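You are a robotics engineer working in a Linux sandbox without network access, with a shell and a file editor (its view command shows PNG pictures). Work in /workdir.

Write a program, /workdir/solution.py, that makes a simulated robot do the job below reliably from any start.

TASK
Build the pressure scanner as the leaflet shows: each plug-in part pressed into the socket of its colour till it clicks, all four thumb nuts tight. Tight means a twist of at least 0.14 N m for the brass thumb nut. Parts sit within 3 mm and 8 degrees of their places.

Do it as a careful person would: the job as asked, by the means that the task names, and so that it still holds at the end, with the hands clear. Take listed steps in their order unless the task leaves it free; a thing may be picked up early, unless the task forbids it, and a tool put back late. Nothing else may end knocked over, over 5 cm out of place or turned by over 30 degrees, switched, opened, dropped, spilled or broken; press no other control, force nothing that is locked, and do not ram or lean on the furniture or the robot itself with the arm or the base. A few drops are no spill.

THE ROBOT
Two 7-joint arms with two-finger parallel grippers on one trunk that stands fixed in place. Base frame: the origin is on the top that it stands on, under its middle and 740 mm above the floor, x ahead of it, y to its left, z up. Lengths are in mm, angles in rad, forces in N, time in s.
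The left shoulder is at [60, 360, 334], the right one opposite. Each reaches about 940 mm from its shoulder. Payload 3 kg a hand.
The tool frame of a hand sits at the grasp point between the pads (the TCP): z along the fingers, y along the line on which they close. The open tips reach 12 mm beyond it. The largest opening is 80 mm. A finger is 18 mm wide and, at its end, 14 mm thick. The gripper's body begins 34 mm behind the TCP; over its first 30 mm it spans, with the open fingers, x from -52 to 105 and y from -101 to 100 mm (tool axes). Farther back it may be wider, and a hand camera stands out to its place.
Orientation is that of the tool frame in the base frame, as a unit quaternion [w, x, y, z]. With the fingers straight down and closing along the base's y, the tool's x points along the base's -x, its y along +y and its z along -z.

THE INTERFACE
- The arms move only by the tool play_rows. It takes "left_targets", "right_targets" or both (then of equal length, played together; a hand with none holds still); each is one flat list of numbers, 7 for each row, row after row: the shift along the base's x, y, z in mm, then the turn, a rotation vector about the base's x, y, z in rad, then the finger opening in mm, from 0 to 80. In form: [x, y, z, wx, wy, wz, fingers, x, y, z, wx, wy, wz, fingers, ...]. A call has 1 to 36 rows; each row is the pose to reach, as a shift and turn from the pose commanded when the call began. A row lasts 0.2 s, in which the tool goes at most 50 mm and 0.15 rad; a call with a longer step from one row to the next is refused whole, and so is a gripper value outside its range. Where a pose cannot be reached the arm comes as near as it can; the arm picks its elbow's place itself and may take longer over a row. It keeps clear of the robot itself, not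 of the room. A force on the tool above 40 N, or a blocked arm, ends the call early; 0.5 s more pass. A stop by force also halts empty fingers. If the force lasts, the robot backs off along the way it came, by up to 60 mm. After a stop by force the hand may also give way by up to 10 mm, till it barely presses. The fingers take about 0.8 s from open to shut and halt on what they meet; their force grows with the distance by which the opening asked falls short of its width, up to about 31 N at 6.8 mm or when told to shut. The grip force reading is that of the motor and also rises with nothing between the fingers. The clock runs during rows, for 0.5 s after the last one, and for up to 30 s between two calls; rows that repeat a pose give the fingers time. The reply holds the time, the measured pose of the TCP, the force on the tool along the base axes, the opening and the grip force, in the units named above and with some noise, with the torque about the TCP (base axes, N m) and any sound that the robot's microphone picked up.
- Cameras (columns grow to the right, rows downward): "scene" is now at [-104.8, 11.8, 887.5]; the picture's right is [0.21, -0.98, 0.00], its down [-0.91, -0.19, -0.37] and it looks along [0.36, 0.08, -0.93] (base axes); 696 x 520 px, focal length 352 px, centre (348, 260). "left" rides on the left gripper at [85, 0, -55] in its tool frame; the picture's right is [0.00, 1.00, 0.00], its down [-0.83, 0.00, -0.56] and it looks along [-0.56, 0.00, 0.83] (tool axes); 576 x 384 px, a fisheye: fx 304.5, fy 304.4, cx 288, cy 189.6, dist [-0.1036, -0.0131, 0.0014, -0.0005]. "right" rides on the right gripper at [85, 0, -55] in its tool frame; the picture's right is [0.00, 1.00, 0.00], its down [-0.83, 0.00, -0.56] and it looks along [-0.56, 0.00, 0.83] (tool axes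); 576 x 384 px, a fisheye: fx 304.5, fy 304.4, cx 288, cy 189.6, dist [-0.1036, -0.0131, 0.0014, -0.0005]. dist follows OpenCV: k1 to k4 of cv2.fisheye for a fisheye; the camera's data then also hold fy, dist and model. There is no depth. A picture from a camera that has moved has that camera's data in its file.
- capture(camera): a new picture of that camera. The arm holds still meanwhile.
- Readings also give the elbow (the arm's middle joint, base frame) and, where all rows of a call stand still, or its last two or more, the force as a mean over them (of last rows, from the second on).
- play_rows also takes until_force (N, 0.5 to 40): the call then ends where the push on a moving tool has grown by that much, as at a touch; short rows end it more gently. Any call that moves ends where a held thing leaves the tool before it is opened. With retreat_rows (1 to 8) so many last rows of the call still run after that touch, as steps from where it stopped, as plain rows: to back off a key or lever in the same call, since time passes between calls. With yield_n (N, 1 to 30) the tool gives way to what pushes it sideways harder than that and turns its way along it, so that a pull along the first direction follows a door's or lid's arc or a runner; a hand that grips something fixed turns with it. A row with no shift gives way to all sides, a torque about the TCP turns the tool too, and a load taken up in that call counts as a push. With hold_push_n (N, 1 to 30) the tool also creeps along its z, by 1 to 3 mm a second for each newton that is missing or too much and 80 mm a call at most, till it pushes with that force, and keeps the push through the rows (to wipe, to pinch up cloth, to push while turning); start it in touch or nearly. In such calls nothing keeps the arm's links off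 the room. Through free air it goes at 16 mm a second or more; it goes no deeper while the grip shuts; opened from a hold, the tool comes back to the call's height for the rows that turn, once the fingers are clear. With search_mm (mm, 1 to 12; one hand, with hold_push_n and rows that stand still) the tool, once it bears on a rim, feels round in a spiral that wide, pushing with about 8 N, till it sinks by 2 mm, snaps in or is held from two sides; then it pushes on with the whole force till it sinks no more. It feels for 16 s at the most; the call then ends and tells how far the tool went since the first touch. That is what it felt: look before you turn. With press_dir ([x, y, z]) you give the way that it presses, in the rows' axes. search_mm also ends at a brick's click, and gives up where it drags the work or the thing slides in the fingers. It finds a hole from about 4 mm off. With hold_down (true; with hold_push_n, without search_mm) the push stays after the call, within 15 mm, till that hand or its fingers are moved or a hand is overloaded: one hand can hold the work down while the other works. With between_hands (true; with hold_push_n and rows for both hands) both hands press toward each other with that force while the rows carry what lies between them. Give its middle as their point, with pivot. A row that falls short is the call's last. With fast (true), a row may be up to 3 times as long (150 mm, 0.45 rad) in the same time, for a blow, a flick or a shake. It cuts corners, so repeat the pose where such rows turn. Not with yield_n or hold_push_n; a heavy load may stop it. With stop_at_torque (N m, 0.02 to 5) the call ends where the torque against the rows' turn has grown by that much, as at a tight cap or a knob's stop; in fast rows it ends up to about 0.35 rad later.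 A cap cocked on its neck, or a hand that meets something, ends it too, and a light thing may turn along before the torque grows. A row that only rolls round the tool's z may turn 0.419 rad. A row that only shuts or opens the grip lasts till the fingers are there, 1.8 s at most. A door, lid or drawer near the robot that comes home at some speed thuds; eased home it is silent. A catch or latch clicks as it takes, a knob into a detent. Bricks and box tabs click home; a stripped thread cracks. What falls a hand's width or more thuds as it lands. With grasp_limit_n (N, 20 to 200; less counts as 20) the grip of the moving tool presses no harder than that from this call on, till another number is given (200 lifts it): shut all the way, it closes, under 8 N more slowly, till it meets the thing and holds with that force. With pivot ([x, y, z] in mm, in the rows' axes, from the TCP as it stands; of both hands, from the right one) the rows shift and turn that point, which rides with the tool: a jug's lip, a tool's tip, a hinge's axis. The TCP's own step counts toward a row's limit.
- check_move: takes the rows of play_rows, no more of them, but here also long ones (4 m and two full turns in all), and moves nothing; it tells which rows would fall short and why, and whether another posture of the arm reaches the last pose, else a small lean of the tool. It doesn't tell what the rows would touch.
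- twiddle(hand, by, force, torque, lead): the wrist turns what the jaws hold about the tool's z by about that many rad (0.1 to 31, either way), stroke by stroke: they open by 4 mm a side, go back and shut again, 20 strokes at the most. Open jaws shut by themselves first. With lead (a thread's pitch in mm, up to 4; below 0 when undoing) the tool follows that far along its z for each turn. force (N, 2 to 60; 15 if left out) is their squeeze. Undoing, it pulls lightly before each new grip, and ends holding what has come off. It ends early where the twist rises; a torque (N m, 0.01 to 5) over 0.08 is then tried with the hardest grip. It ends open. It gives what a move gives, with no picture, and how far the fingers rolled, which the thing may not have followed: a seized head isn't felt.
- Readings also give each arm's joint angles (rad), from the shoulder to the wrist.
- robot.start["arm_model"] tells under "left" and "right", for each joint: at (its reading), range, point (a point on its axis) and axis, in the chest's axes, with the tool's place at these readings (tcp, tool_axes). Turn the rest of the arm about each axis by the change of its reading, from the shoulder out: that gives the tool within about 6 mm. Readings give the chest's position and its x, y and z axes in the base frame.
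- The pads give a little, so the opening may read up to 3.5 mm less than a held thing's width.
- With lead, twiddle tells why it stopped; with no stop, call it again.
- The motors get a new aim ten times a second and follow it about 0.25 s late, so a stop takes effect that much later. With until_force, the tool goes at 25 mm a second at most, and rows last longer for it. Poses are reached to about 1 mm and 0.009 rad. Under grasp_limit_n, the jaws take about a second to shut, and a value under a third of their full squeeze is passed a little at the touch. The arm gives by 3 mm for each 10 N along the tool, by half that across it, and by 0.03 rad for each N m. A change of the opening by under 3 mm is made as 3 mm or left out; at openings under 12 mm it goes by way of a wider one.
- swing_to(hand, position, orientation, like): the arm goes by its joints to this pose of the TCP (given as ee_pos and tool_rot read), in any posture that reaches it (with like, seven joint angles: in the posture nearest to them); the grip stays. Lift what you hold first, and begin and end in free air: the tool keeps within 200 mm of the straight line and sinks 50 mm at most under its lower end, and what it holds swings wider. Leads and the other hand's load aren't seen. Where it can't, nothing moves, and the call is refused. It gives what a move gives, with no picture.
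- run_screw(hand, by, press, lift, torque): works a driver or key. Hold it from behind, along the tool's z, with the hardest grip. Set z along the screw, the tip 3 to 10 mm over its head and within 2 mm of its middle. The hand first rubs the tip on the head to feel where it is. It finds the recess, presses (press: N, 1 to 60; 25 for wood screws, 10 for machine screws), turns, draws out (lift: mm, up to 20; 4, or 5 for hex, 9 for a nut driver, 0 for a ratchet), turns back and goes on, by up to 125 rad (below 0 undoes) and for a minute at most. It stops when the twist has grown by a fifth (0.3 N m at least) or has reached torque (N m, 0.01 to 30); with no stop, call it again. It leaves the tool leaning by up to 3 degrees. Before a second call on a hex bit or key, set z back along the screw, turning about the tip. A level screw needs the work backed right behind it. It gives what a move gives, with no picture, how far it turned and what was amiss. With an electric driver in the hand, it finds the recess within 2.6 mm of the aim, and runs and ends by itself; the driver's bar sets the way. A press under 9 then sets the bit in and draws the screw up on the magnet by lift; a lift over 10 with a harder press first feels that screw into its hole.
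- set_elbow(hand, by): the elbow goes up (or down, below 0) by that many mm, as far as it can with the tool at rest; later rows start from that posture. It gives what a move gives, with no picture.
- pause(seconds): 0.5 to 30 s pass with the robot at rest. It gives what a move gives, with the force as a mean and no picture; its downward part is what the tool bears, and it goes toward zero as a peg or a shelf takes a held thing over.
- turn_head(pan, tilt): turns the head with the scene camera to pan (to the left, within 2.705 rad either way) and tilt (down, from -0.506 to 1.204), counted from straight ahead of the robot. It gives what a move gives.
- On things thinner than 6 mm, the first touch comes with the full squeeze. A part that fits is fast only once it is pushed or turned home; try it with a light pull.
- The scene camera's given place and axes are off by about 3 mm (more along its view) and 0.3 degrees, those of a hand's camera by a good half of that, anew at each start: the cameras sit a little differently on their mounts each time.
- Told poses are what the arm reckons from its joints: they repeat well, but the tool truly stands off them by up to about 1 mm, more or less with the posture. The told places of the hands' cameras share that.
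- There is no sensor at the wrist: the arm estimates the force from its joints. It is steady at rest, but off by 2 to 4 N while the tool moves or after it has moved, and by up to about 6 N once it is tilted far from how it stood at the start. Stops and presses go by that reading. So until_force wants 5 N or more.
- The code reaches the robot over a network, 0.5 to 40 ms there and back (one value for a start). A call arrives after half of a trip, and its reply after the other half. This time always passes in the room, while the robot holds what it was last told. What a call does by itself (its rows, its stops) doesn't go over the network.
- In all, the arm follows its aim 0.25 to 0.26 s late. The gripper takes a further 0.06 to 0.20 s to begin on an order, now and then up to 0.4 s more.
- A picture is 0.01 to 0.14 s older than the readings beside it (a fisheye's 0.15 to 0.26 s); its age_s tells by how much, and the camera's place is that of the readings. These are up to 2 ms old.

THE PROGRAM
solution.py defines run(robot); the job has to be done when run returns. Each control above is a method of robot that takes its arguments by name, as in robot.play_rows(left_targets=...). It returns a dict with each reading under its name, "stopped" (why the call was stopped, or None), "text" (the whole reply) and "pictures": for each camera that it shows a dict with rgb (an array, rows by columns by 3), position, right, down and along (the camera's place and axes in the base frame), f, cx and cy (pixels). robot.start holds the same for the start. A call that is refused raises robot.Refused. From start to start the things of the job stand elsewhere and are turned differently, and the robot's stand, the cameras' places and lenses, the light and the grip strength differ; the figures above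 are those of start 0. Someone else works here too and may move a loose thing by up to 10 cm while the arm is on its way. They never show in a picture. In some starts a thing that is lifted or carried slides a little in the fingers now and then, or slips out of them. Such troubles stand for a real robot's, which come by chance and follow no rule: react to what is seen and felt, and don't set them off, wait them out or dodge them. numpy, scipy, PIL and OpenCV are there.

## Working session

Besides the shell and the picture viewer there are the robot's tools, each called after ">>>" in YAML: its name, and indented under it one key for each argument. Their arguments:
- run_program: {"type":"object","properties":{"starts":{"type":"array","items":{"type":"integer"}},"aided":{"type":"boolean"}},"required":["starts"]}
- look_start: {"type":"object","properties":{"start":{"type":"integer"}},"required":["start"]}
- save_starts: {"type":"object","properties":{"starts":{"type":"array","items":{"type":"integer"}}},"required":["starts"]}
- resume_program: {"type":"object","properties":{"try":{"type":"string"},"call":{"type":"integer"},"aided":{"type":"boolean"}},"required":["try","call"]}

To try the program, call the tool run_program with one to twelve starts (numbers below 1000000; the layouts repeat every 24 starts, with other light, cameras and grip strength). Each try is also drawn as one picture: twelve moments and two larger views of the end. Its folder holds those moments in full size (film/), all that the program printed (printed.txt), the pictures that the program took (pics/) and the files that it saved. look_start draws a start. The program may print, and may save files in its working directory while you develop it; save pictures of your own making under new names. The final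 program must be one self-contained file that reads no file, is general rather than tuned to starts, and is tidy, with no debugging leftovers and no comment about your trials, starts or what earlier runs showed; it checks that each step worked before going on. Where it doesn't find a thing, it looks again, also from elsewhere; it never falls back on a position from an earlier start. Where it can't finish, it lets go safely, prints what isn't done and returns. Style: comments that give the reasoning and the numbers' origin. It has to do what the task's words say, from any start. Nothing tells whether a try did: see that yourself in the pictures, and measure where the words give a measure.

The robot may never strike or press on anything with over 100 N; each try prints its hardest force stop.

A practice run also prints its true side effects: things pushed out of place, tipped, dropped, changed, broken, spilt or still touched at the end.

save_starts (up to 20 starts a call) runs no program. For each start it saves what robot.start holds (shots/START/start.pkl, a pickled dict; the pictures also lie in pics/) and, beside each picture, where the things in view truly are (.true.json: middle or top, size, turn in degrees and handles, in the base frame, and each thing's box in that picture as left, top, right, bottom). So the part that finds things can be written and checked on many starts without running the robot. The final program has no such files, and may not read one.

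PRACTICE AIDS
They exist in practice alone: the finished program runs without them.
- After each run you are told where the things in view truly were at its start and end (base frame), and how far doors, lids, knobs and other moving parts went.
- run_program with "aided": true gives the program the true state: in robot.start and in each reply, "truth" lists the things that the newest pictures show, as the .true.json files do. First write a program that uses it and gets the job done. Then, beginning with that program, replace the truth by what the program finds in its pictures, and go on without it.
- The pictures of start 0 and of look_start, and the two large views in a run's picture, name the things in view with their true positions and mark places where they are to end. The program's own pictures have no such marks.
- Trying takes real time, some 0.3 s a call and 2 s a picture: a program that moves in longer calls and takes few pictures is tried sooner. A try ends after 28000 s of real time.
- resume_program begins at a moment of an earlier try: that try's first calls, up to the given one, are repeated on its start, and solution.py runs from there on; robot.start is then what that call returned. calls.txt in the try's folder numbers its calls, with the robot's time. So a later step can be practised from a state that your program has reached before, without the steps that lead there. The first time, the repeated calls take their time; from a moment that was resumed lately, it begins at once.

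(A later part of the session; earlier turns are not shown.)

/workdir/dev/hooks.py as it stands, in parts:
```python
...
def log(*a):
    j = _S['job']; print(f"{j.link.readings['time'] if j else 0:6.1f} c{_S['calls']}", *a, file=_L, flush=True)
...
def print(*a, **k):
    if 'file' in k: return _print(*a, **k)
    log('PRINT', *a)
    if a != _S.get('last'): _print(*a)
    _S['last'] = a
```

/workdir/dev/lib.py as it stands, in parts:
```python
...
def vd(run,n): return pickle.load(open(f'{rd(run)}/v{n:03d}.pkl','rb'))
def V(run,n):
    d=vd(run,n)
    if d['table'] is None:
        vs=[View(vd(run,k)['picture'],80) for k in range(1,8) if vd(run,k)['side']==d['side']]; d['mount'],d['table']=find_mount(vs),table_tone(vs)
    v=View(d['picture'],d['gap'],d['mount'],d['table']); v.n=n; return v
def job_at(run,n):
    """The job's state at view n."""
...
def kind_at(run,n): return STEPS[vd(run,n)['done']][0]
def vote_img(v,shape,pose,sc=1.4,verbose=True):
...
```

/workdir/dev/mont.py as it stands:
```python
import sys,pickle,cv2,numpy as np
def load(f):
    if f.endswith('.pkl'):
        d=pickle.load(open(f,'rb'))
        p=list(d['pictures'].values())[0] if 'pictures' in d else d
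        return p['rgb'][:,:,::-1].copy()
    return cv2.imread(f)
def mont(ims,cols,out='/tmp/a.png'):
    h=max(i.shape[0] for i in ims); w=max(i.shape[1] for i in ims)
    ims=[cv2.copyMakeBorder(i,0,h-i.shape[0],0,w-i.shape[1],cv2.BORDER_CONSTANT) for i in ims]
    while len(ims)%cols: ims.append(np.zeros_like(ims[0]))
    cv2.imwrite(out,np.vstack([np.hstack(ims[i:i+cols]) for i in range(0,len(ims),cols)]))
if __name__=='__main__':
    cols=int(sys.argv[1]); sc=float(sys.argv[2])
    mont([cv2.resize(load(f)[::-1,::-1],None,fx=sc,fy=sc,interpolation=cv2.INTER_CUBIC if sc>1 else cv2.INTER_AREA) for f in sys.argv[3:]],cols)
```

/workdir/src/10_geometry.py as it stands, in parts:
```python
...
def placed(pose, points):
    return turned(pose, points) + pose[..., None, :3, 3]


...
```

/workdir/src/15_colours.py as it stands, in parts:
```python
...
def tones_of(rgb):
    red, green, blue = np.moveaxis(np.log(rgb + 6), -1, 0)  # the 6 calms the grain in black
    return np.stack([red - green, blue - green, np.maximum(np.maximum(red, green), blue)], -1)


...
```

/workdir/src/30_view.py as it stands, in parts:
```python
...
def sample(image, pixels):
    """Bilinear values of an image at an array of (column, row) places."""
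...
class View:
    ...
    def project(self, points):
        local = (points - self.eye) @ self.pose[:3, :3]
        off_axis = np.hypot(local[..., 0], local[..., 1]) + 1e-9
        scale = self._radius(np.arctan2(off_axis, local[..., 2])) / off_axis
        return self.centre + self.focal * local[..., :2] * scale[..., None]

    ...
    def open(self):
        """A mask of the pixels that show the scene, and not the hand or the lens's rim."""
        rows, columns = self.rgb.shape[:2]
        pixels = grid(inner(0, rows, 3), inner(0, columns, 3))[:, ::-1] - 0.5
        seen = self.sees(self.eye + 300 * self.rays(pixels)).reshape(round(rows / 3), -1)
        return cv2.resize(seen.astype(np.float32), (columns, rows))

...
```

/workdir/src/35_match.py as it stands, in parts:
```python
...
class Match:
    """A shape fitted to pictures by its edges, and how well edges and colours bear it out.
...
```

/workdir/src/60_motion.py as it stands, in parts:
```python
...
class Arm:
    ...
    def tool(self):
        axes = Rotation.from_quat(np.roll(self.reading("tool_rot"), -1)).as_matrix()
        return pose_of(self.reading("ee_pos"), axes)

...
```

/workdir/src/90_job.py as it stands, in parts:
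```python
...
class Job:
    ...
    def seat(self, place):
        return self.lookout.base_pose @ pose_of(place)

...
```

```bash
cd /workdir && sed -i "s/t=re.sub(r'; the commanded po\\\\w\*','',t)/t=re.sub(r'; the commanded po.*?(?= HEARD|$)','',t)/" dev/lg; for a in "19 67 72" "19 137 142" "13 89 94" "1 36 40" "6 35 39" "19 36 40" "5 147 151"; do set -- $a; dev/lg 027_$1 $2 $3 -a | sed 's/\. play_//; s/gap [0-9.]*//' | cut -c1-130; echo; done
```

```text
c67  l [253.9 -13. 88.4] F [0.4 -0.7 1.4] 
c67 insert at [253.8 -13. 44.1] yaw 89 tilt 180.0
c68  l [253.9 -13.1 57.2] F [-0.7 -1.2 1.4] 
c69  l [254.4 -12.3 47.6] F [-0.4 -1.1 0.6]  uf STOP touch
c70  l [252.6 -9.3 45.1] F [-0.6 -0.1 1.1]  {'hold_push_n': 29, 'search_mm': 4} STOP it sank and bears again, or is held from two 
c71  l [252.6 -9.3 44.6] F [-5.3 8.4 30.1]  {'hold_push_n': 29}
c72  l [252.6 -9.4 44.6] F [-5.2 8.1 30. ] 
c72 INSERTED off [-1.2 3.6 0.5]

c137  r [255.4 53.1 88.5] F [0.2 -0.9 -0.4] 
c137 insert at [255.1 53.3 43.3] yaw -92 tilt 180.0
c138  r [254.3 53.3 56.1] F [1.8 -1.5 0.9] 
c139  r [255.3 53.7 49.2] F [-0.6 -0.9 1.1]  uf STOP touch
c140  r [255.5 50.9 43.6] F [1. -1.1 -1. ]  {'hold_push_n': 29, 'search_mm': 4} STOP it sank and bears again, or is held from two 
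c141  r [255.6 51.2 43.6] F [-4.2 -10.5 27.5]  {'hold_push_n': 29}
c142  r [255.6 51.2 43.6] F [-4.2 -10.6 27.5] 
c142 INSERTED off [0.5 -2.1 0.3]

c89  l [359.7 141.1 88.4] F [0.1 -0.4 1.2] 
c89 insert at [359.8 140.6 43.8] yaw -159 tilt 180.0
c90  l [359.9 141. 56.1] F [-0.4 0.2 2.6] 
c91  l [360.2 140.7 49.6] F [0. 1.5 2.7]  uf STOP touch
c92  l [357.7 140. 44.4] F [0.4 1.5 1.7]  {'hold_push_n': 29, 'search_mm': 4} STOP it sank and bears again, or is held from two si
c93  l [357.9 139.9 44.1] F [-5.9 6.5 28.7]  {'hold_push_n': 29}
c94  l [357.9 139.9 44.1] F [-6.1 6.6 28.7] 
c94 INSERTED off [-1.9 -0.7 0.3]

c36  r [302.4 -81.3 83.9] F [-0.1 0. -0.9] 
c36 insert at [302.2 -81.2 36.1] yaw 91 tilt 180.0
c37  r [302.3 -81.4 77.5] F [-0.5 -0.3 -0.4] 
c38  r [303.1 -80.8 70.1] F [-0.3 0.4 1. ]  uf STOP touch
c39  r [302.9 -79.6 36. ] F [-0.5 0.8 -0.2]  {'hold_push_n': 8, 'search_mm': 4} STOP it sank and bears again, or is held from two 
c40  r [302.9 -79.6 36. ] F [-0.1 0.4 1. ] 
c40 INSERTED off [0.7 1.6 -0.1]

c35  r [372. 50.1 84.8] F [1.3 -1. -1.7] 
c35 insert at [372. 50.1 36.6] yaw -4 tilt 180.0
c36  r [372.1 50.4 77.3] F [2.1 -0.2 -0.7] 
c37  r [372.3 50.7 71.3] F [-0.2 -0.2 0.2]  uf STOP touch
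c38  r [373. 48.2 37.1] F [3.4 -1.7 0. ]  {'hold_push_n': 8, 'search_mm': 4} STOP it sank and bears again, or is held from two sid
c39  r [373.1 48.1 37.1] F [3. -1.2 -0.7] 
c39 INSERTED off [1.1 -2. 0.5]

c36  r [291.5 33.3 84.1] F [2.8 -0.8 -1.5] 
c36 insert at [291.2 33.8 36.3] yaw 89 tilt 180.0
c37  r [291.6 33.4 76.9] F [0.3 -0.3 -0.8] 
c38  r [291.2 33.9 70.6] F [1.2 -1.2 -2. ]  uf STOP touch
c39  r [291.4 33. 36.6] F [1.1 -1.2 1.2]  {'hold_push_n': 8, 'search_mm': 4} STOP it sank and bears again, or is held from two sid
c40  r [291.4 33. 36.7] F [0.9 -1.2 0.9] 
c40 INSERTED off [0.2 -0.8 0.4]

c147  l [318. -85. 88.3] F [-0.4 0.4 -0.3] 
c147 insert at [318.1 -84.5 43.6] yaw 30 tilt 180.0
c148  l [317.9 -84.5 56.8] F [-1.2 0. -0.9] 
c149  l [318.2 -84.6 45.2] F [0.9 0.6 0.3]  uf STOP touch
c150  l [318.8 -85.5 43.9] F [-3.7 7.2 29.3]  {'hold_push_n': 29} HEARD snap
c151  l [319.1 -85.9 43.9] F [-5.4 11.2 32.6] 
c151 INSERTED off [1. -1.4 0.3]
```

```bash
cd /workdir && for a in "19 72 74" "19 142 144" "5 151 153" "5 126 128"; do set -- $a; dev/lg 027_$1 $2 $3 -a | sed 's/\. play_//' | cut -c1-130; done; grep -c . runs/027_start19/calls.txt; grep -n "def press\|def push\|hold_push" -A3 dev/x_core.py dev/x_more.py | head -30; dev/lg 027_19 60 66; dev/lg 027_19 128 136
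```

```text
c72  l [252.6 -9.4 44.6] F [-5.2 8.1 30. ] gap 17.1
c72 INSERTED off [-1.2 3.6 0.5]
c73  l [252.5 -9.3 44.6] F [-1. 0. 0.4] gap 22.1
c74  l [252.3 -9. 74.9] F [-1. -1. 0.] gap 22.1
c142  r [255.6 51.2 43.6] F [-4.2 -10.6 27.5] gap 17.1
c142 INSERTED off [0.5 -2.1 0.3]
c143  r [255.7 51.1 43.4] F [1.2 0. -0.2] gap 22.1
c144  r [255.7 51.6 74.2] F [1. -0.4 -3.1] gap 22.1
c151  l [319.1 -85.9 43.9] F [-5.4 11.2 32.6] gap 17.2
c151 INSERTED off [1. -1.4 0.3]
c152  l [319. -85.8 43.8] F [0.2 0.2 0.4] gap 22.1
c153  l [319. -85.6 70.8] F [-0.7 -0.6 -1. ] gap 22.1
c126  r [345.8 -69.1 44.1] F [-7.5 -7.9 31.2] gap 17.2
c126 INSERTED off [0.2 -0.2 0.1]
c127  r [345.9 -69. 44. ] F [0.2 0.2 -1.6] gap 22.1
c128  r [345.3 -69.4 73.2] F [-0.7 1.1 -0.4] gap 22.1
216
dev/x_core.py:36:        if s.last['stopped'] or 'hold_push_n' in kw or np.linalg.norm(s.last[h+'_ee_pos']-p)>3:
dev/x_core.py-37-            print(s.last['text'][:400])
dev/x_core.py-38-            s.p[h]=np.array(s.last[h+'_ee_pos']); s.R[h]=quat_R(s.last[h+'_tool_rot'])
dev/x_core.py-39-        return s.last
c66 hold white sensor q0.12 e0.31 c0.41 [-0.7 -0.3 4.1] [1.6 35.9 -0.1] TRUE [-0.6 0.4 0.3] tilt 0
c66 work True q0.31 e0.51 c0.60 [286.8 34.3 -0. ] yaw -91 tilt 0.1 ERR [-1.2 0.2 -1. ] tilt 0
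c129 fit yellow sensor [31, 32, 33] q0.51 e0.66 c0.77 [498.6 -374.5 -0. ] yaw -63 tilt 0.0 ERR [-0.4 -0.5 0.2] tilt 0
c136 hold yellow sensor q0.45 e0.64 c0.70 [0.1 -0. -1.1] [1.4 -3.6 1.6] TRUE [-1.1 -0.3 0.3] tilt 0
c136 work True q0.33 e0.54 c0.60 [286.4 36.2 0.1] yaw -92 tilt 0.2 ERR [-0.6 1.1 -0.9] tilt 0
```

```bash
cd /workdir && cat >> dev/lib.py <<'E'
def events(pat,runs):
    out=[]
    for d in sorted(sum((glob.glob(f'/workdir/runs/{r}_*') for r in runs),[])):
        n=0
        for l in open(d+'/log.txt'):
            m=re.search(r' view (\d+)',l)
            if m: n=int(m.group(1))
            elif re.search(pat,l): out.append((d,n,l.strip()))
    return out
def tag(d): return os.path.basename(d).replace('start','')
def crop_at(im,v,pts,sc,pad=15,size=260):
    p=v.project(pts)*sc; c=(p.min(0)+p.max(0))/2; h=int((p.max(0)-p.min(0)).max()/2+pad*sc)
    return cv2.resize(cv2.getRectSubPix(im,(2*h,2*h),tuple(map(float,c))),(size,size),interpolation=cv2.INTER_AREA)
def label(im,t): cv2.putText(im,t,(3,14),0,.45,(255,255,255),1,cv2.LINE_AA); return im
E
cat > /tmp/p.py <<'E'
exec(open('/workdir/dev/lib.py').read())
ims=[]
for r,n,l in events('hold red',['027']):
    v=V(r,n); d=vd(r,n); k=kind_at(r,n); P=v.tool@d['hold']; ims.append(crop_at(vote_img(v,k.shape,P,3),v,placed(P,k.shape.points),3))
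    print(sample(tones_of(v.rgb)-v.table,v.project(placed(v.tool,np.array([[9,0,8.],[0,6,1.5]])))).ravel())
for r,n,l in events('check_fitted Setback',['027']):
    v=V(r,n); j=job_at(r,n); k,place=j.to_do[0]; P=j.seat(place); ims.append(crop_at(vote_img(v,k.shape,P,4),v,placed(P,k.shape.points),4))
    m=Match(k.shape, P, [v], (0.5, 0.5, 2, 0.03, 0.03, 0.03), spans=(8, 4, 2.5, 1.5)); print(k.name,m.edges,m.colours,m.pose[:3,3]-P[:3,3])
mont(ims,4)
E
python3 /tmp/p.py
```

```text
{'red': (227, 0.2), 'black': (110, 0.43)}
[ 1.35 -0.13 -0.31  0.54  0.01 -0.61]
{'red': (255, 0.41), 'black': (110, 0.5)}
[ 1.22 -0.04 -0.14  0.23 -0.07 -0.2 ]
{'red': (232, 0.25), 'black': (117, 0.48)}
[ 1.37 -0.16 -0.24  0.69 -0.02 -0.56]
{'red': (330, -0.02), 'black': (110, -0.14)}
red sensor 0.5465922155094078 0.021403999581825706 [ 0.2   0.32 -0.39]
{'light': (67, 0.84), 'hole': (56, -1.0), 'mirror': (150, 0.0)}
spacer 0.48384706844863573 0.08483926322846969 [-0.25 -0.    0.75]
{'red': (330, -0.05), 'black': (110, -0.53)}
red sensor 0.4818216975306573 0.026764130764326332 [ 0.73 -0.85  0.02]
{'light': (68, 0.84), 'hole': (57, -1.0), 'mirror': (146, 0.0)}
spacer 0.5330897424851119 0.0896434925977241 [-0.49 -0.19  1.15]
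```

View /tmp/a.png

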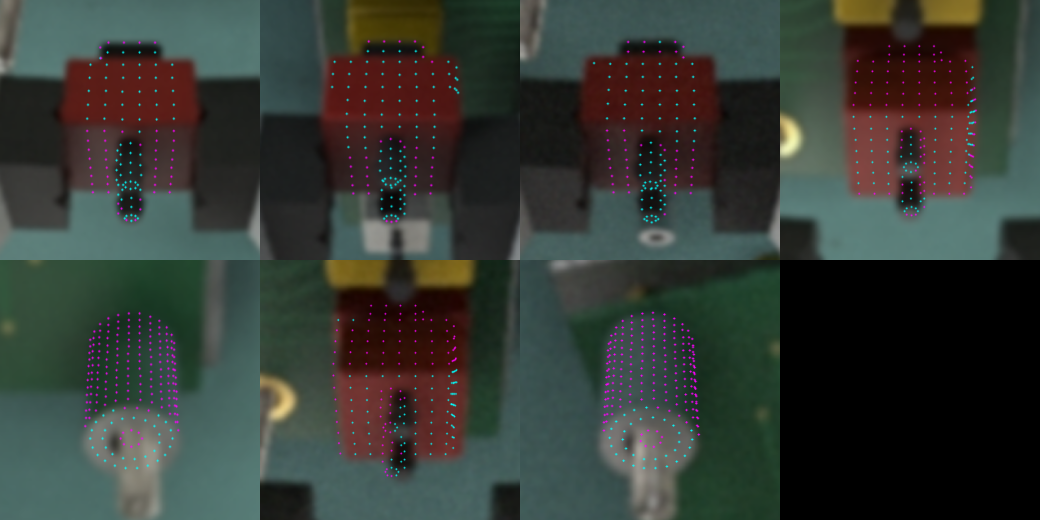

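```bash
cd /workdir && wc -l src/*.py dev/* 2>/dev/null; cat src/00_head.py src/10_geometry.py src/15_colours.py src/20_shapes.py
```

```text
    16 src/00_head.py
    91 src/10_geometry.py
    59 src/15_colours.py
   151 src/20_shapes.py
   112 src/25_parts.py
   156 src/30_view.py
    92 src/35_match.py
   130 src/40_find.py
   146 src/50_arm.py
   116 src/60_motion.py
   152 src/70_space.py
   134 src/75_lookout.py
   170 src/80_grasp.py
   320 src/90_job.py
    51 dev/ba.py
    48 dev/collect.py
    81 dev/hooks.py
    19 dev/lg
   104 dev/lib.py
    27 dev/meas.py
     1 dev/mk.sh
    15 dev/mont.py
     9 dev/sub.py
    20 dev/t_grasp.py
    19 dev/t_kinds.py
     8 dev/t_leaf.py
    16 dev/t_survey.py
    47 dev/x_core.py
    42 dev/x_more.py
     1 dev/xl.sh
  2353 total
"""Builds the pressure scanner in the order of its leaflet.

Lengths are in mm, angles in rad, forces in N. A pose is a 4 x 4 matrix in the base frame.
"""
import contextlib
import copy
import functools
import heapq
import math
import time
import typing

import cv2
import numpy as np
from scipy.spatial.transform import Rotation


# ------------------------------------------------------------------------------------ geometry

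X, Y, Z = np.eye(3)


def unit(v):
    return v / (np.linalg.norm(v, axis=-1, keepdims=True) + 1e-12)


def rotation(vector):
    return Rotation.from_rotvec(np.reshape(vector, (-1, 3))).as_matrix().reshape(np.shape(vector) + (3,))


def turn_between(a, b):
    """The rotation vector, in the base's axes, that turns pose a to pose b."""
    return Rotation.from_matrix(b[:3, :3] @ a[:3, :3].T).as_rotvec()


def pose_of(position=(0, 0, 0), axes=np.eye(3)):
    """One pose, or a stack of them where the arguments are stacks."""
    position = np.asarray(position, float)
    pose = np.zeros(np.broadcast_shapes(position.shape[:-1], axes.shape[:-2]) + (4, 4))
    pose[..., :3, :3], pose[..., :3, 3], pose[..., 3, 3] = axes, position, 1
    return pose


def level_pose(position, yaw):
    return pose_of(position, rotation(np.multiply.outer(yaw, Z)))


def yaw_of(pose):
    return math.atan2(pose[1, 0], pose[0, 0])


def shifted(pose, by):
    return pose_of(pose[..., :3, 3] + by, pose[..., :3, :3])


def inverse(pose):
    return np.linalg.inv(pose)


def turned(pose, vectors):
    return vectors @ np.swapaxes(pose[..., :3, :3], -1, -2)


def placed(pose, points):
    return turned(pose, points) + pose[..., None, :3, 3]


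def nudged(pose, values, pivot=np.zeros(3), axes=np.eye(3)):
    """The pose shifted by values[:3] and turned by values[3:] about a point of its own."""
    centred = pose @ pose_of(pivot)
    shift, turn = values[..., :3] @ axes.T, values[..., 3:] @ axes.T
    return pose_of(centred[..., :3, 3] + shift, rotation(turn) @ centred[..., :3, :3]) @ pose_of(-pivot)


def distance(a, b):
    return float(np.linalg.norm(a[:3, 3] - b[:3, 3]))


def grid(*axes):
    """All combinations of the values along the axes, one to a row."""
    return np.stack(np.meshgrid(*axes, indexing="ij"), -1).reshape(-1, len(axes)).astype(float)


def spread(low, high, step):
    """Evenly spaced values from low to high, no more than step apart."""
    return np.linspace(low, high, math.ceil((high - low) / step - 1e-9) + 1)


def circle(count):
    return np.arange(count) * 2 * math.pi / count


def box_distance(points, low, high):
    """Signed distance of points from a box whose sides lie along the axes."""
    excess = np.maximum(np.asarray(low) - points, points - np.asarray(high))
    return np.linalg.norm(np.maximum(excess, 0), axis=-1) + np.minimum(excess.max(-1), 0)


def behind_boxes(points, eye, boxes):
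    """For each point and each (low, high) box: does the box cut the line of sight?"""
    sight = eye - points
    length = np.linalg.norm(sight, axis=1, keepdims=True)
    reach = (boxes[None] - points[:, None, None]) / (sight / length + 1e-12)[:, None, None]
    enter, leave = reach.min(2).max(2), reach.max(2).min(2)
    # A line that merely starts on the box or grazes it passes.
    return np.minimum(leave, length) - np.maximum(enter, 0) > 0.3



# -------------------------------------------------------------------------------------- colours
# Colours are taken relative to the teal table top, which cancels each camera's cast and the
# light's strength. A shade is a range of log(red / green), of log(blue / green) and of log
# brightness; the ranges hold what the hand cameras show of the kit in light and in shadow.

ANY = (-9, 9)
SHADES = {
    "table": ((-0.15, 0.15), (-0.13, 0.13), ANY),
    "red": ((0.75, 9), (-0.24, 0.04), ANY),
    "pink": ((0.6, 1.3), (0.04, 0.4), ANY),
    "orange": ((0.7, 1.4), (-1.1, -0.24), ANY),
    "yellow": ((0.25, 0.68), (-9, -0.38), ANY),
    "olive": ((-0.1, 0.68), (-9, -0.2), ANY),
    "green": ((-0.6, 0.14), (-0.6, -0.14), ANY),
    "blue": ((-0.7, 0.36), (0.24, 9), ANY),
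    "neutral": ((0.17, 0.6), (-0.4, 0.14), ANY),
    "grey": ((0.17, 0.5), (-0.2, 0.14), (-0.9, 9)),
    "light": ((0.17, 0.62), (-0.2, 0.14), (-0.15, 9)),
    "black": ((0.15, 0.62), (-0.35, 0.2), (-9, -0.25)),
    "hole": (ANY, ANY, (-9, -0.6)),
    "mirror": (ANY, ANY, ANY),
}
# How a finish looks where it faces up and where it faces sideways: metal mirrors the table.
FINISHES = {"white": ("light", "grey"), "steel": ("light", "mirror"), "brass": ("yellow", "olive")}


def tones_of(rgb):
    red, green, blue = np.moveaxis(np.log(rgb + 6), -1, 0)  # the 6 calms the grain in black
    return np.stack([red - green, blue - green, np.maximum(np.maximum(red, green), blue)], -1)


def table_tone(views):
    """The commonest tone in pictures that look down on the table."""
    tones = np.vstack([tones_of(view.rgb[20:250:3, 100:480:3]).reshape(-1, 3) for view in views])
    counts, reds, blues = np.histogram2d(*tones[:, :2].T, 50, [(-1, 1), (-1, 1)])
    i, j = np.unravel_index(cv2.blur(counts, (3, 3)).argmax(), counts.shape)
    return np.median(tones[np.abs(tones[:, :2] - [reds[i], blues[j]]).max(1) < 0.1], 0)


def likeness(tones, ranges):
    """From 1 well inside a shade's ranges down to 0 well outside."""
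    low, high = np.array(ranges, np.float32).T
    depth = np.minimum(tones - low, high - tones) / np.array([0.1, 0.1, 0.3], np.float32)
    return np.clip(0.5 + depth, 0, 1).prod(-1)


def shades_of(rgb, table):
    """For each of the SHADES, a picture of how well each pixel has it."""
    tones = tones_of(rgb) - table
    # Brightness counts against the table close by, so that the arm's shadow does not matter.
    bare = likeness(tones, SHADES["table"])
    sums = cv2.resize(np.dstack([bare * tones[..., 2], bare]), None, fx=1 / 8, fy=1 / 8, interpolation=cv2.INTER_AREA)
    sums = cv2.GaussianBlur(sums, (0, 0), 3) + 0.05 * cv2.GaussianBlur(sums, (0, 0), 15)
    tones[..., 2] -= cv2.resize(sums[..., 0] / (sums[..., 1] + 1e-6), bare.shape[::-1])
    shades = {name: likeness(tones, ranges) for name, ranges in SHADES.items()}
    shades["mirror"] /= 2  # a mirror may show anything, which speaks neither for it nor against it
    return shades


# --------------------------------------------------------------------------------------- shapes

def even_directions(count):
    height = 1 - (2 * np.arange(count) + 1) / count
    angle, radius = np.arange(count) * math.pi * (3 - math.sqrt(5)), np.sqrt(1 - height ** 2)
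    return np.column_stack([radius * np.cos(angle), radius * np.sin(angle), height])


DIRECTIONS = even_directions(600)  # about 8 degrees apart


def inner(low, high, step):
    """The middles of equal pieces, each about step long."""
    count = max(1, round((high - low) / step))
    return low + (np.arange(count) + 0.5) * (high - low) / count


def spokes(radius, step):
    angles = circle(max(8, round(2 * math.pi * radius / step)))
    return np.column_stack([np.cos(angles), np.sin(angles), 0 * angles])


class Shape:
    """A rigid thing made of blocks and upright cylinders, sampled for matching with pictures.

    An edge sample holds a point, its tangent, the normals of the two faces that meet there,
    a radius (for the outline of a cylinder, which shifts with the point of view), the index
    of its solid and a weight. A face sample holds a point, its normal, its solid, the area
    that it counts for, and its shade when it faces up and when it faces sideways.
    """

    def __init__(self, step):
        self.step = step
        self.edges = np.zeros((0, 15))
        self.faces = np.zeros((0, 10))
        self.solids = np.zeros((0, 2, 3))

    def _add_edge(self, points, tangent, first, second, radius=0, weight=1):
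        tail = np.array([radius, len(self.solids) - 1, weight], float)
        rows = np.hstack(np.broadcast_arrays(points, tangent, first, second, tail))
        self.edges = np.vstack([self.edges, rows])

    def _add_face(self, points, normal, area, finish):
        if finish:
            shades = [list(SHADES).index(shade) for shade in FINISHES.get(finish, (finish, finish))]
            tail = np.tile([len(self.solids) - 1, area / len(points), *shades], (len(points), 1))
            self.faces = np.vstack([self.faces, np.hstack([*np.broadcast_arrays(points, normal), tail])])

    def block(self, middle, size, bottom, top, finish, weight=1, step=None):
        step = step or self.step
        ends = np.array([[middle[0] - size[0] / 2, middle[1] - size[1] / 2, bottom],
                         [middle[0] + size[0] / 2, middle[1] + size[1] / 2, top]])
        self.solids = np.concatenate([self.solids, ends[None]])
        thin = top - bottom < 2.5  # its lower edges blur into the upper ones
        axes = np.eye(3)
        for a, b, c in ((0, 1, 2), (1, 0, 2), (2, 0, 1)):
            for i, j in ((0, 0), (0, 1), (1, 0), (1, 1)):
                if not thin or (a != 2 and j == 1):
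                    points = grid(inner(*ends[:, a], step), [ends[i, b]], [ends[j, c]]) @ axes[[a, b, c]]
                    self._add_edge(points, axes[a], (2 * i - 1) * axes[b], (2 * j - 1) * axes[c], weight=weight)
            for i in (0, 1):
                if not thin or a == 2:
                    points = grid([ends[i, a]], *(inner(*ends[:, k], 1.5 * step) for k in (b, c))) @ axes[[a, b, c]]
                    area = np.prod(ends[1, [b, c]] - ends[0, [b, c]])
                    self._add_face(points, (2 * i - 1) * axes[a], weight * area, finish)
        return self

    def cylinder(self, middle, radius, bottom, top, finish, bore=0, weight=1, emphasis=1):
        """With emphasis, a small feature that tells which way round a thing is counts for more."""
        x, y = middle
        self.solids = np.concatenate([self.solids, [[[x - radius, y - radius, bottom], [x + radius, y + radius, top]]]])
        outward = spokes(radius, self.step)
        for height in inner(bottom, top, self.step):
            self._add_face([x, y, height] + radius * outward, outward,
                           emphasis * 2 * math.pi * radius * min(self.step, top - bottom), finish)
            for side in (-radius, radius):
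                self._add_edge(np.array([[x, y, height]]), Z, Z, -Z, side, weight)
        for height, normal in ((bottom, -Z), (top, Z)):
            self._add_edge([x, y, height] + radius * outward, np.cross(Z, outward), normal, outward, weight=weight)
            rings = np.vstack([r * spokes(r, self.step) for r in inner(bore, radius, self.step)])
            self._add_face([x, y, height] + rings, normal, emphasis * math.pi * (radius ** 2 - bore ** 2), finish)
            if bore:
                self.ring(middle, bore, height, normal, weight)
                self._add_face([x, y, height] + bore / 2 * spokes(0, 1), normal, 3 * math.pi * bore ** 2, "hole")
        return self

    def ring(self, middle, radius, height, normal=Z, weight=1):
        """A circle drawn on a face of the solid that was added last."""
        outward = spokes(radius, self.step)
        self._add_edge([*middle, height] + radius * outward, np.cross(Z, outward), normal, normal, weight=weight)
        return self

    def frame(self, middle, size, height, weight=1):
        """A rectangle drawn on top of the solid that was added last."""
        for a, along, across in ((0, X, Y), (1, Y, X)):
            for side in (-0.5, 0.5):
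                run = inner(-size[a] / 2, size[a] / 2, self.step)
                points = [*middle, height] + np.outer(run, along) + side * size[1 - a] * across
                self._add_edge(points, along, Z, Z, weight=weight)
        return self

    def joined(self, other, shift):
        """A new shape of this one and another, which is shifted but not turned."""
        edges, faces = other.edges.copy(), other.faces[::3].copy()  # fewer samples do for the whole
        faces[:, 7] *= 3
        edges[:, :3] += shift
        faces[:, :3] += shift
        edges[:, 13] += len(self.solids)
        faces[:, 6] += len(self.solids)
        whole = Shape(self.step)
        whole.edges, whole.faces = np.vstack([self.edges, edges]), np.vstack([self.faces, faces])
        whole.solids = np.concatenate([self.solids, other.solids + shift])
        return whole

    def _unhidden(self, points, solid, eye):
        hidden = behind_boxes(points, eye, self.solids)
        hidden[np.arange(len(points)), solid.astype(int)] = False
        return ~hidden.any(1)

    def edges_seen(self, eye):
        """Points, tangents and weights of the edges in sight from eye (in the shape's frame)."""
        points, tangents = self.edges[:, :3], self.edges[:, 3:6]
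        points = points + self.edges[:, 12:13] * unit(np.cross(tangents, eye - points))
        sight = unit(eye - points)
        facing = np.maximum((sight * self.edges[:, 6:9]).sum(1), (sight * self.edges[:, 9:12]).sum(1))
        # A face seen nearly edge-on is too narrow to resolve; a cylinder's outline always shows.
        seen = (facing > 0.12) | (self.edges[:, 12] != 0)
        seen[seen] = self._unhidden(points[seen], self.edges[seen, 13], eye)
        return points[seen], tangents[seen], self.edges[seen, 14]

    @functools.lru_cache(maxsize=None)
    def areas_seen(self, direction):
        """The apparent area of each face sample from one of the DIRECTIONS."""
        areas = self.faces[:, 7] * np.maximum(self.faces[:, 3:6] @ DIRECTIONS[direction], 0)
        seen = areas > 0
        areas[seen] *= self._unhidden(self.faces[seen, :3], self.faces[seen, 6], 1e4 * DIRECTIONS[direction])
        return areas

    @property
    def points(self):
        return np.vstack([self.edges[:, :3], self.faces[:, :3]])

    @property
    def bounds(self):
        return np.array([self.solids[:, 0].min(0), self.solids[:, 1].max(0)])

    @property
    def middle(self):
        return self.bounds.mean(0)
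```

```bash
cd /workdir && cat src/25_parts.py src/30_view.py src/35_match.py
```

```text
# ---------------------------------------------------------------------------------------- parts
# All sizes were measured on the kit with the hand cameras. A part's frame has its origin under
# its middle, and its axes run like the base's once the part is in place.

POSTS = [(-62, 40), (62, 40), (62, -8), (-62, -8)]
POST_TOP = 55
SENSOR_SOCKETS = {"white": (48, -32), "blue": (16, -32), "yellow": (-16, -32), "red": (-48, -32)}


def base_shape():
    shape = Shape(2).block((0, 0), (149, 103), 11, 13, "white", weight=0.5, step=6)
    shape.block((0, 0), (120, 80), 0, 10, None, weight=0, step=40)  # its feet do not show
    for foot in POSTS + [(-62, -42), (0, -42), (62, -42)]:
        shape.cylinder(foot, 4.6, 13.4, 21, "brass", emphasis=4)
    for post in POSTS:
        shape.cylinder(post, 2.45, 21.4, POST_TOP - 1, None)
    return shape


def board_shape(size, colour, holes, sockets):
    shape = Shape(1.5).block((0, 0), size, 0, 2, colour, weight=0.5, step=5)
    for hole in holes:
        shape.ring(hole, 2.8, 2.2).ring(hole, 5.05, 2.2)
    for middle, outside, inside, top, finish in sockets:
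        shape.block(middle, outside, 2, top, finish, step=2.5).frame(middle, inside, top, weight=0.5)
    return shape


def sensor_board_shape():
    sockets = [(middle, (20, 20), (16, 11), 9, colour) for colour, middle in SENSOR_SOCKETS.items()]
    shape = board_shape((143.7, 97.6), "green", POSTS, sockets)
    return shape.block((0, 4), (35.8, 13.8), 2, 14.8, "black", step=2.5)


def logger_board_shape():
    sockets = [((-16, 0), (40, 20.2), (32.4, 12.4), 12, "black"), ((24, 0), (18, 22), (12, 16.2), 12, "orange")]
    return board_shape((143.6, 65.7), "blue", grid([-62, 62], [-24, 24]), sockets)


def sensor_shape(colour):
    shape = Shape(1.5).block((0, 0), (17.8, 17.8), 6, 18, colour).block((0, 0), (13.8, 9), 0, 6, "black")
    for x in (-4.5, 4.5):
        shape.cylinder((x, 0), 1.8, 18, 24.5, "black", weight=0.5, emphasis=2)
    return shape


def terminal_shape():
    shape = Shape(1.5).block((0, 0), (9, 13.8), 0, 6, "black").block((0, 0), (15.8, 19.8), 6, 20, "orange")
    for y in (-5, 5):
        shape.cylinder((0, y), 2.2, 20, 20.4, "steel", weight=0.5)
    return shape


def controller_shape():
    shape = Shape(1.5).block((0, 0), (30, 10), 0, 6, "black").block((0, 0), (39.8, 19.8), 6, 14, "black")
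    return shape.block((0, 0), (18, 14), 14, 16, "steel")


def spacer_shape():
    return Shape(1.5).cylinder((0, 0), 6, 0, 20, "steel", bore=2.8)


def nut_shape():
    return Shape(1.5).cylinder((0, 0), 8.85, 0, 12, "brass", bore=2.55)


class Kind(typing.NamedTuple):
    name: str
    shape: Shape
    shade: str  # it is spotted by a patch of this shade
    patch: float  # of about this radius
    least: float  # a match must be this good: between what it scores and what look-alikes do
    turns: int = 1  # in how many ways round it is the same
    pinch: tuple = ()  # where the pads hold it, high enough to clear what lies round its place
    widths: tuple = ()  # its width there along x and y; 0 where no finger fits

    @property
    def large(self):
        return self.turns == 1

    @property
    def plug(self):
        return self.turns == 2

    @property
    def round(self):
        return self.turns > 2


def sensor(colour):
    shade, least = ("light", 0.27) if colour == "white" else (colour, 0.15)
    return Kind(f"{colour} sensor", sensor_shape(colour), shade, 10, least, 2, (0, 0, 13.5), (18, 18))


BASE = Kind("base", base_shape(), "grey", 65, 0.2)
SENSOR_BOARD = Kind("sensor board", sensor_board_shape(), "green", 62, 0.2, 1, (0, 4, 9.5), (36, 14))
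LOGGER_BOARD = Kind("logger board", logger_board_shape(), "blue", 50, 0.2, 1, (-5, 0, 9.5), (0, 20))
TERMINAL = Kind("terminal block", terminal_shape(), "orange", 10, 0.2, 2, (0, 0, 14.5), (16, 20))
CONTROLLER = Kind("controller", controller_shape(), "neutral", 16, 0.1, 2, (0, 0, 13.5), (40, 20))
SPACER = Kind("spacer", spacer_shape(), "light", 6.5, 0.48, 24, (0, 0, 12), (12, 12))
NUT = Kind("thumb nut", nut_shape(), "yellow", 9, 0.42, 24, (0, 0, 12), (17.5, 17.5))

# The leaflet's steps 2 to 7: each part with its place in the base's frame.
STEPS = [(SENSOR_BOARD, (0, 0, 21)),
         *((sensor(colour), (*socket, 24.3)) for colour, socket in SENSOR_SOCKETS.items()),
         *((SPACER, (*post, 23)) for post in POSTS),
         (LOGGER_BOARD, (0, 16, 43)),
         *((NUT, (*post, 45)) for post in POSTS),
         (TERMINAL, (24, 16, 49.3)),
         (CONTROLLER, (-16, 16, 49.3))]

# ------------------------------------------------------------------------------------- pictures

# The hand camera in the tool frame (its axes: right, down, along), from the robot's description.
CAMERA = pose_of([85, 0, -55], np.array([[0, -0.8275, -0.5615], [1, 0, 0], [0, -0.5615, 0.8275]]))
EDGE_CONTRAST = 0.9  # about three times what the cameras' grain gives in find_edges


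def hand_boxes(gap):
    """What of the hand can block its camera's sight: body, finger roots and fingertips."""
    boxes = [[[-21, -104, -100], [21, 104, -33]]]
    for side in (-1, 1):
        for half_width, inner, outer, back, front in ((12, 0, 29, -40, -9), (10, -1.5, 17, -10, 12)):
            low, high = sorted((side * (gap / 2 + inner), side * (gap / 2 + outer)))
            boxes.append([[-half_width, low, back], [half_width, high, front]])
    return np.array(boxes, float)


def sample(image, pixels):
    """Bilinear values of an image at an array of (column, row) places."""
    flat = pixels.reshape(-1, 2).astype(np.float32)
    padded = np.zeros((-(-(len(flat) + 1) // 1024) * 1024, 2), np.float32)  # remap limits a side
    padded[:len(flat)] = flat
    values = cv2.remap(image, padded.reshape(-1, 1024, 2), None, cv2.INTER_LINEAR,
                       borderMode=cv2.BORDER_REPLICATE)
    return values.reshape(len(padded), -1)[:len(flat)].reshape(pixels.shape[:-1] + image.shape[2:])


class View:
    """A hand camera's picture. mount is the camera's true place relative to the told one."""

    def __init__(self, picture, gap, mount=np.eye(4), table=None):
        axes = np.column_stack([picture["right"], picture["down"], picture["along"]])
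        self.told = pose_of(picture["position"], Rotation.from_matrix(axes).as_matrix())
        self.pose, self.table = self.told @ mount, table
        self.focal = np.array([picture["f"], picture["fy"]])
        self.centre = np.array([picture["cx"], picture["cy"]]) - 0.5
        self.fisheye = picture["dist"]
        self.rgb = cv2.GaussianBlur(np.asarray(picture["rgb"], np.float32), (0, 0), 0.6)
        self.tool = self.told @ inverse(CAMERA)
        self.screens = [(self.tool, hand_boxes(gap))]  # (pose, boxes) of what stands in the way

    def past(self, pose, boxes):
        """The same view, knowing that these boxes hide what is behind them."""
        view = copy.copy(self)
        view.screens = [*self.screens, (pose, boxes)]
        for outdated in ("open", "votes"):
            vars(view).pop(outdated, None)
        return view

    @property
    def eye(self):
        return self.pose[:3, 3]

    def eye_in(self, pose):
        return (self.eye - pose[:3, 3]) @ pose[:3, :3]

    def _radius(self, angle):
        angle = np.minimum(angle, 1.45)
        return angle * np.polyval([*self.fisheye[::-1], 1], angle * angle)

    def project(self, points):
        local = (points - self.eye) @ self.pose[:3, :3]
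        off_axis = np.hypot(local[..., 0], local[..., 1]) + 1e-9
        scale = self._radius(np.arctan2(off_axis, local[..., 2])) / off_axis
        return self.centre + self.focal * local[..., :2] * scale[..., None]

    def rays(self, pixels):
        offset = (np.asarray(pixels, float) - self.centre) / self.focal
        angles = np.linspace(0, 1.39, 400)
        angle = np.interp(np.linalg.norm(offset, axis=-1), self._radius(angles), angles)[..., None]
        return np.concatenate([unit(offset) * np.sin(angle), np.cos(angle)], -1) @ self.pose[:3, :3].T

    def at_height(self, pixels, height):
        rays = self.rays(pixels)
        return self.eye + rays * ((height - self.eye[2]) / np.minimum(rays[..., 2:], -1e-3))

    def within(self, pixels, margin=3):
        size = np.array(self.rgb.shape[1::-1])
        inside = ((pixels > margin) & (pixels < size - 1 - margin)).all(-1)
        # The fisheye's image is a circle as wide as the picture.
        return inside & (np.linalg.norm(pixels - self.centre, axis=-1) < size[0] / 2 - 3 - margin)

    def sees(self, points):
        seen = self.within(self.project(points))
        for pose, boxes in self.screens:
            seen[seen] = ~behind_boxes(placed(inverse(pose), points[seen]), self.eye_in(pose), boxes).any(1)
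        return seen

    def open(self):
        """A mask of the pixels that show the scene, and not the hand or the lens's rim."""
        rows, columns = self.rgb.shape[:2]
        pixels = grid(inner(0, rows, 3), inner(0, columns, 3))[:, ::-1] - 0.5
        seen = self.sees(self.eye + 300 * self.rays(pixels)).reshape(round(rows / 3), -1)
        return cv2.resize(seen.astype(np.float32), (columns, rows))

    def shades(self):
        return shades_of(self.rgb, self.table)

    def votes(self):
        """The pictures of all SHADES, one under the other: 1 for, -1 against, 0 where hidden."""
        return np.vstack([(2 * shade - 1) * self.open for shade in self.shades.values()])

    def outline(self, shape, pose):
        """The shape's edge points in sight, with their pixels, normals in the picture and weights."""
        points, tangents, weights = shape.edges_seen(self.eye_in(pose))
        seen = self.sees(placed(pose, points))
        points, tangents, weights = points[seen], tangents[seen], weights[seen]
        world = placed(pose, points)
        pixels = self.project(world)
        along = self.project(world + turned(pose, tangents)) - pixels
        # An edge that runs toward the camera covers fewer pixels and counts for less.
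        length = np.linalg.norm(np.cross(turned(pose, tangents), unit(world - self.eye)), axis=1)
        return points, pixels, unit(along)[:, ::-1] * [1, -1], weights * length

    def find_edges(self, pixels, normals, span):
        """How far along each normal (within span pixels) the likeliest edge lies, and how sure."""
        steps = np.arange(-span - 1, span + 1.25, 0.5)
        line = pixels[:, None] + steps[:, None] * normals[:, None]
        aside = normals[:, None, ::-1] * [1, -1]
        profile = sum(sample(self.rgb, line + k * aside) for k in (-1, 0, 1)) / 3
        # Contrast relative to brightness, so that the edges of black parts count too.
        slope = np.linalg.norm(profile[:, 2:] - profile[:, :-2], axis=2)
        slope /= np.sqrt(profile.mean((1, 2)) + 10)[:, None]
        before, here, after = slope[:, :-2], slope[:, 1:-1], slope[:, 2:]
        offset = steps[2:-2] + 0.25 * (before - after) / np.minimum(before - 2 * here + after, -1e-6)
        sure = np.where((here >= before) & (here > after), here ** 2 / (here ** 2 + EDGE_CONTRAST ** 2), 0)
        best = np.argmax(sure * here ** 0.25 * np.exp(-(steps[2:-2] / span) ** 2), axis=1)
        rows = np.arange(len(pixels))
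        return np.clip(offset[rows, best], -span - 1, span + 1), sure[rows, best]


# The free rim of a finger's dark pad as the hand camera sees it, in the tool frame, hand open.
PAD_OUTLINE = np.array([[9.56, 43, 8.77], [9.56, 48.7, 8.77], [9.56, 48.7, -5.14],
                        [-9.56, 48.7, -5.14], [-9.56, 43, -5.14]])


def find_mount(views):
    """How a hand camera sits off its told place, from where its pictures show the open pads."""
    brightness = np.mean([view.rgb.mean(2) for view in views], 0)  # the background averages out
    view, points, normals = views[0], [], []
    for side in (-1, 1):
        corners = placed(view.tool, PAD_OUTLINE * [1, side, 1])
        for start, end in zip(corners, corners[1:]):
            points += list(np.linspace(start, end, 14)[2:-2])
            normals += [side * unit(view.project(end) - view.project(start))[::-1] * [1, -1]] * 10
    shift = np.zeros(3)
    for step, width in ((0.8, 2), (0.25, 1), (0.06, 0.7)):
        shifts = shift + step * grid(*[np.arange(-8, 9)] * 3)
        pixels = view.project(np.array(points) - turned(view.told, shifts)[:, None])
        contrast = np.subtract(*(sample(brightness, pixels + out * np.array(normals)) for out in (width, -width)))
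        shift = shifts[np.arcsinh(contrast / 20).sum(1).argmax()]
    return pose_of(shift)


# ------------------------------------------------------------------------------------- matching

EDGE_NOISE = 0.7  # pixels; more than the scatter, since neighbouring samples err alike
VIEW_SLACK = 0.7  # the arm reckons its place differently by about this much in another posture
RANDOM = np.random.default_rng(0)


def settle(shape, views, arrange, spreads, spans):
    """Fits the shape's edges to those in the pictures by robust Gauss-Newton steps.

    arrange(values) gives the shape's pose for each view; the values start at zero and are
    expected to stay within their spreads. Each span is one round of matching, that many pixels
    wide. Returns the values and the share of the edges that were found.
    """
    values = np.zeros(len(spreads))
    prior = np.diag(1 / np.square(spreads))
    nudges = np.diag(np.asarray(spreads) * 1e-3)
    for span in spans:
        outlines = [view.outline(shape, pose) for view, pose in zip(views, arrange(values))]
        weights = np.concatenate([outline[3] for outline in outlines])
        if weights.sum() < 8:
            return values, 0.0
        found = [view.find_edges(*outline[1:3], span) for view, outline in zip(views, outlines)]
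        offsets, sure = map(np.concatenate, zip(*found))
        jacobian = np.column_stack([
            np.concatenate([((view.project(placed(pose, points)) - pixels) * normals).sum(1)
                            for view, pose, (points, pixels, normals, _)
                            in zip(views, arrange(values + nudge), outlines)]) / nudge.sum()
            for nudge in nudges])
        step = np.zeros_like(values)
        for _ in range(4):
            trust = weights * sure / (1 + ((offsets - jacobian @ step) / (0.4 * span)) ** 2) ** 2
            weighted = jacobian.T * trust / EDGE_NOISE ** 2
            step = np.linalg.solve(weighted @ jacobian + prior, weighted @ offsets - prior @ values)
        values = values + step
        share = float(np.average(sure * np.exp(-(offsets - jacobian @ step) ** 2), weights=weights))
    return values, share


def agreement(shape, poses, views):
    """For each pose: the area in sight that has the right shade less the rest, and all of it."""
    points = placed(poses, shape.faces[:, :3])
    upward = poses[:, 2, :3] @ shape.faces[:, 3:6].T > 0.55
    shades = np.where(upward, shape.faces[:, 8], shape.faces[:, 9])
    telling = shades != list(SHADES).index("mirror")
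    score = total = 0
    for view in views:
        sight = np.einsum("nij,ni->nj", poses[:, :3, :3], view.eye - poses[:, :3, 3]) - shape.middle
        areas = np.array([shape.areas_seen(k) for k in (sight @ DIRECTIONS.T).argmax(1)]) * telling
        seen = areas > 0
        pixels = np.clip(view.project(points[seen]), 0, np.array(view.open.shape[::-1]) - 1)
        owner = np.nonzero(seen)[0]
        total = total + np.bincount(owner, areas[seen] * sample(view.open, pixels), len(poses))
        pixels[:, 1] += len(view.open) * shades[seen]
        score = score + np.bincount(owner, areas[seen] * sample(view.votes, pixels), len(poses))
    return score, total


def climb(shape, poses, views, spreads, axes=np.eye(3)):
    """Improves each pose's agreement by random steps, which shrink as the worse poses drop out."""
    for count, scale in ((60, 1), (30, 1), (20, 0.7), (12, 0.5), (10, 0.4), (8, 0.3), (6, 0.2)):
        steps = RANDOM.normal(size=(len(poses), np.clip(400 // len(poses), 4, 80), 6)) * spreads * scale
        steps[:, 0] = 0
        tries = nudged(poses[:, None], steps, shape.middle, axes)
        scores = agreement(shape, tries.reshape(-1, 4, 4), views)[0].reshape(len(poses), -1)
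        poses = tries[np.arange(len(poses)), scores.argmax(1)][np.argsort(-scores.max(1))[:count]]
    return poses


class Match:
    """A shape fitted to pictures by its edges, and how well edges and colours bear it out.

    The pose is the one seen in the last view; the spreads tell how far from the guess it may be.
    """

    def __init__(self, shape, guess, views, spreads, axes=np.eye(3), spans=(4, 2.5, 1.5, 1.5)):
        def arrange(values):
            pose = nudged(guess, values[:6], shape.middle, axes)
            return [shifted(pose, slack) for slack in values[6:].reshape(-1, 3)] + [pose]

        values, self.edges = settle(shape, views, arrange, [*spreads] + [VIEW_SLACK] * 3 * (len(views) - 1), spans)
        poses = arrange(values)
        score, total = sum(np.ravel(agreement(shape, pose[None], [view])) for pose, view in zip(poses, views))
        self.pose, self.views = poses[-1], views
        self.colours = score / max(total, 20)  # a few square millimetres in sight prove nothing
        self.quality = self.edges * max(self.colours, 0)


def best_of(matches):
    return max(matches, key=lambda match: match.quality)
```

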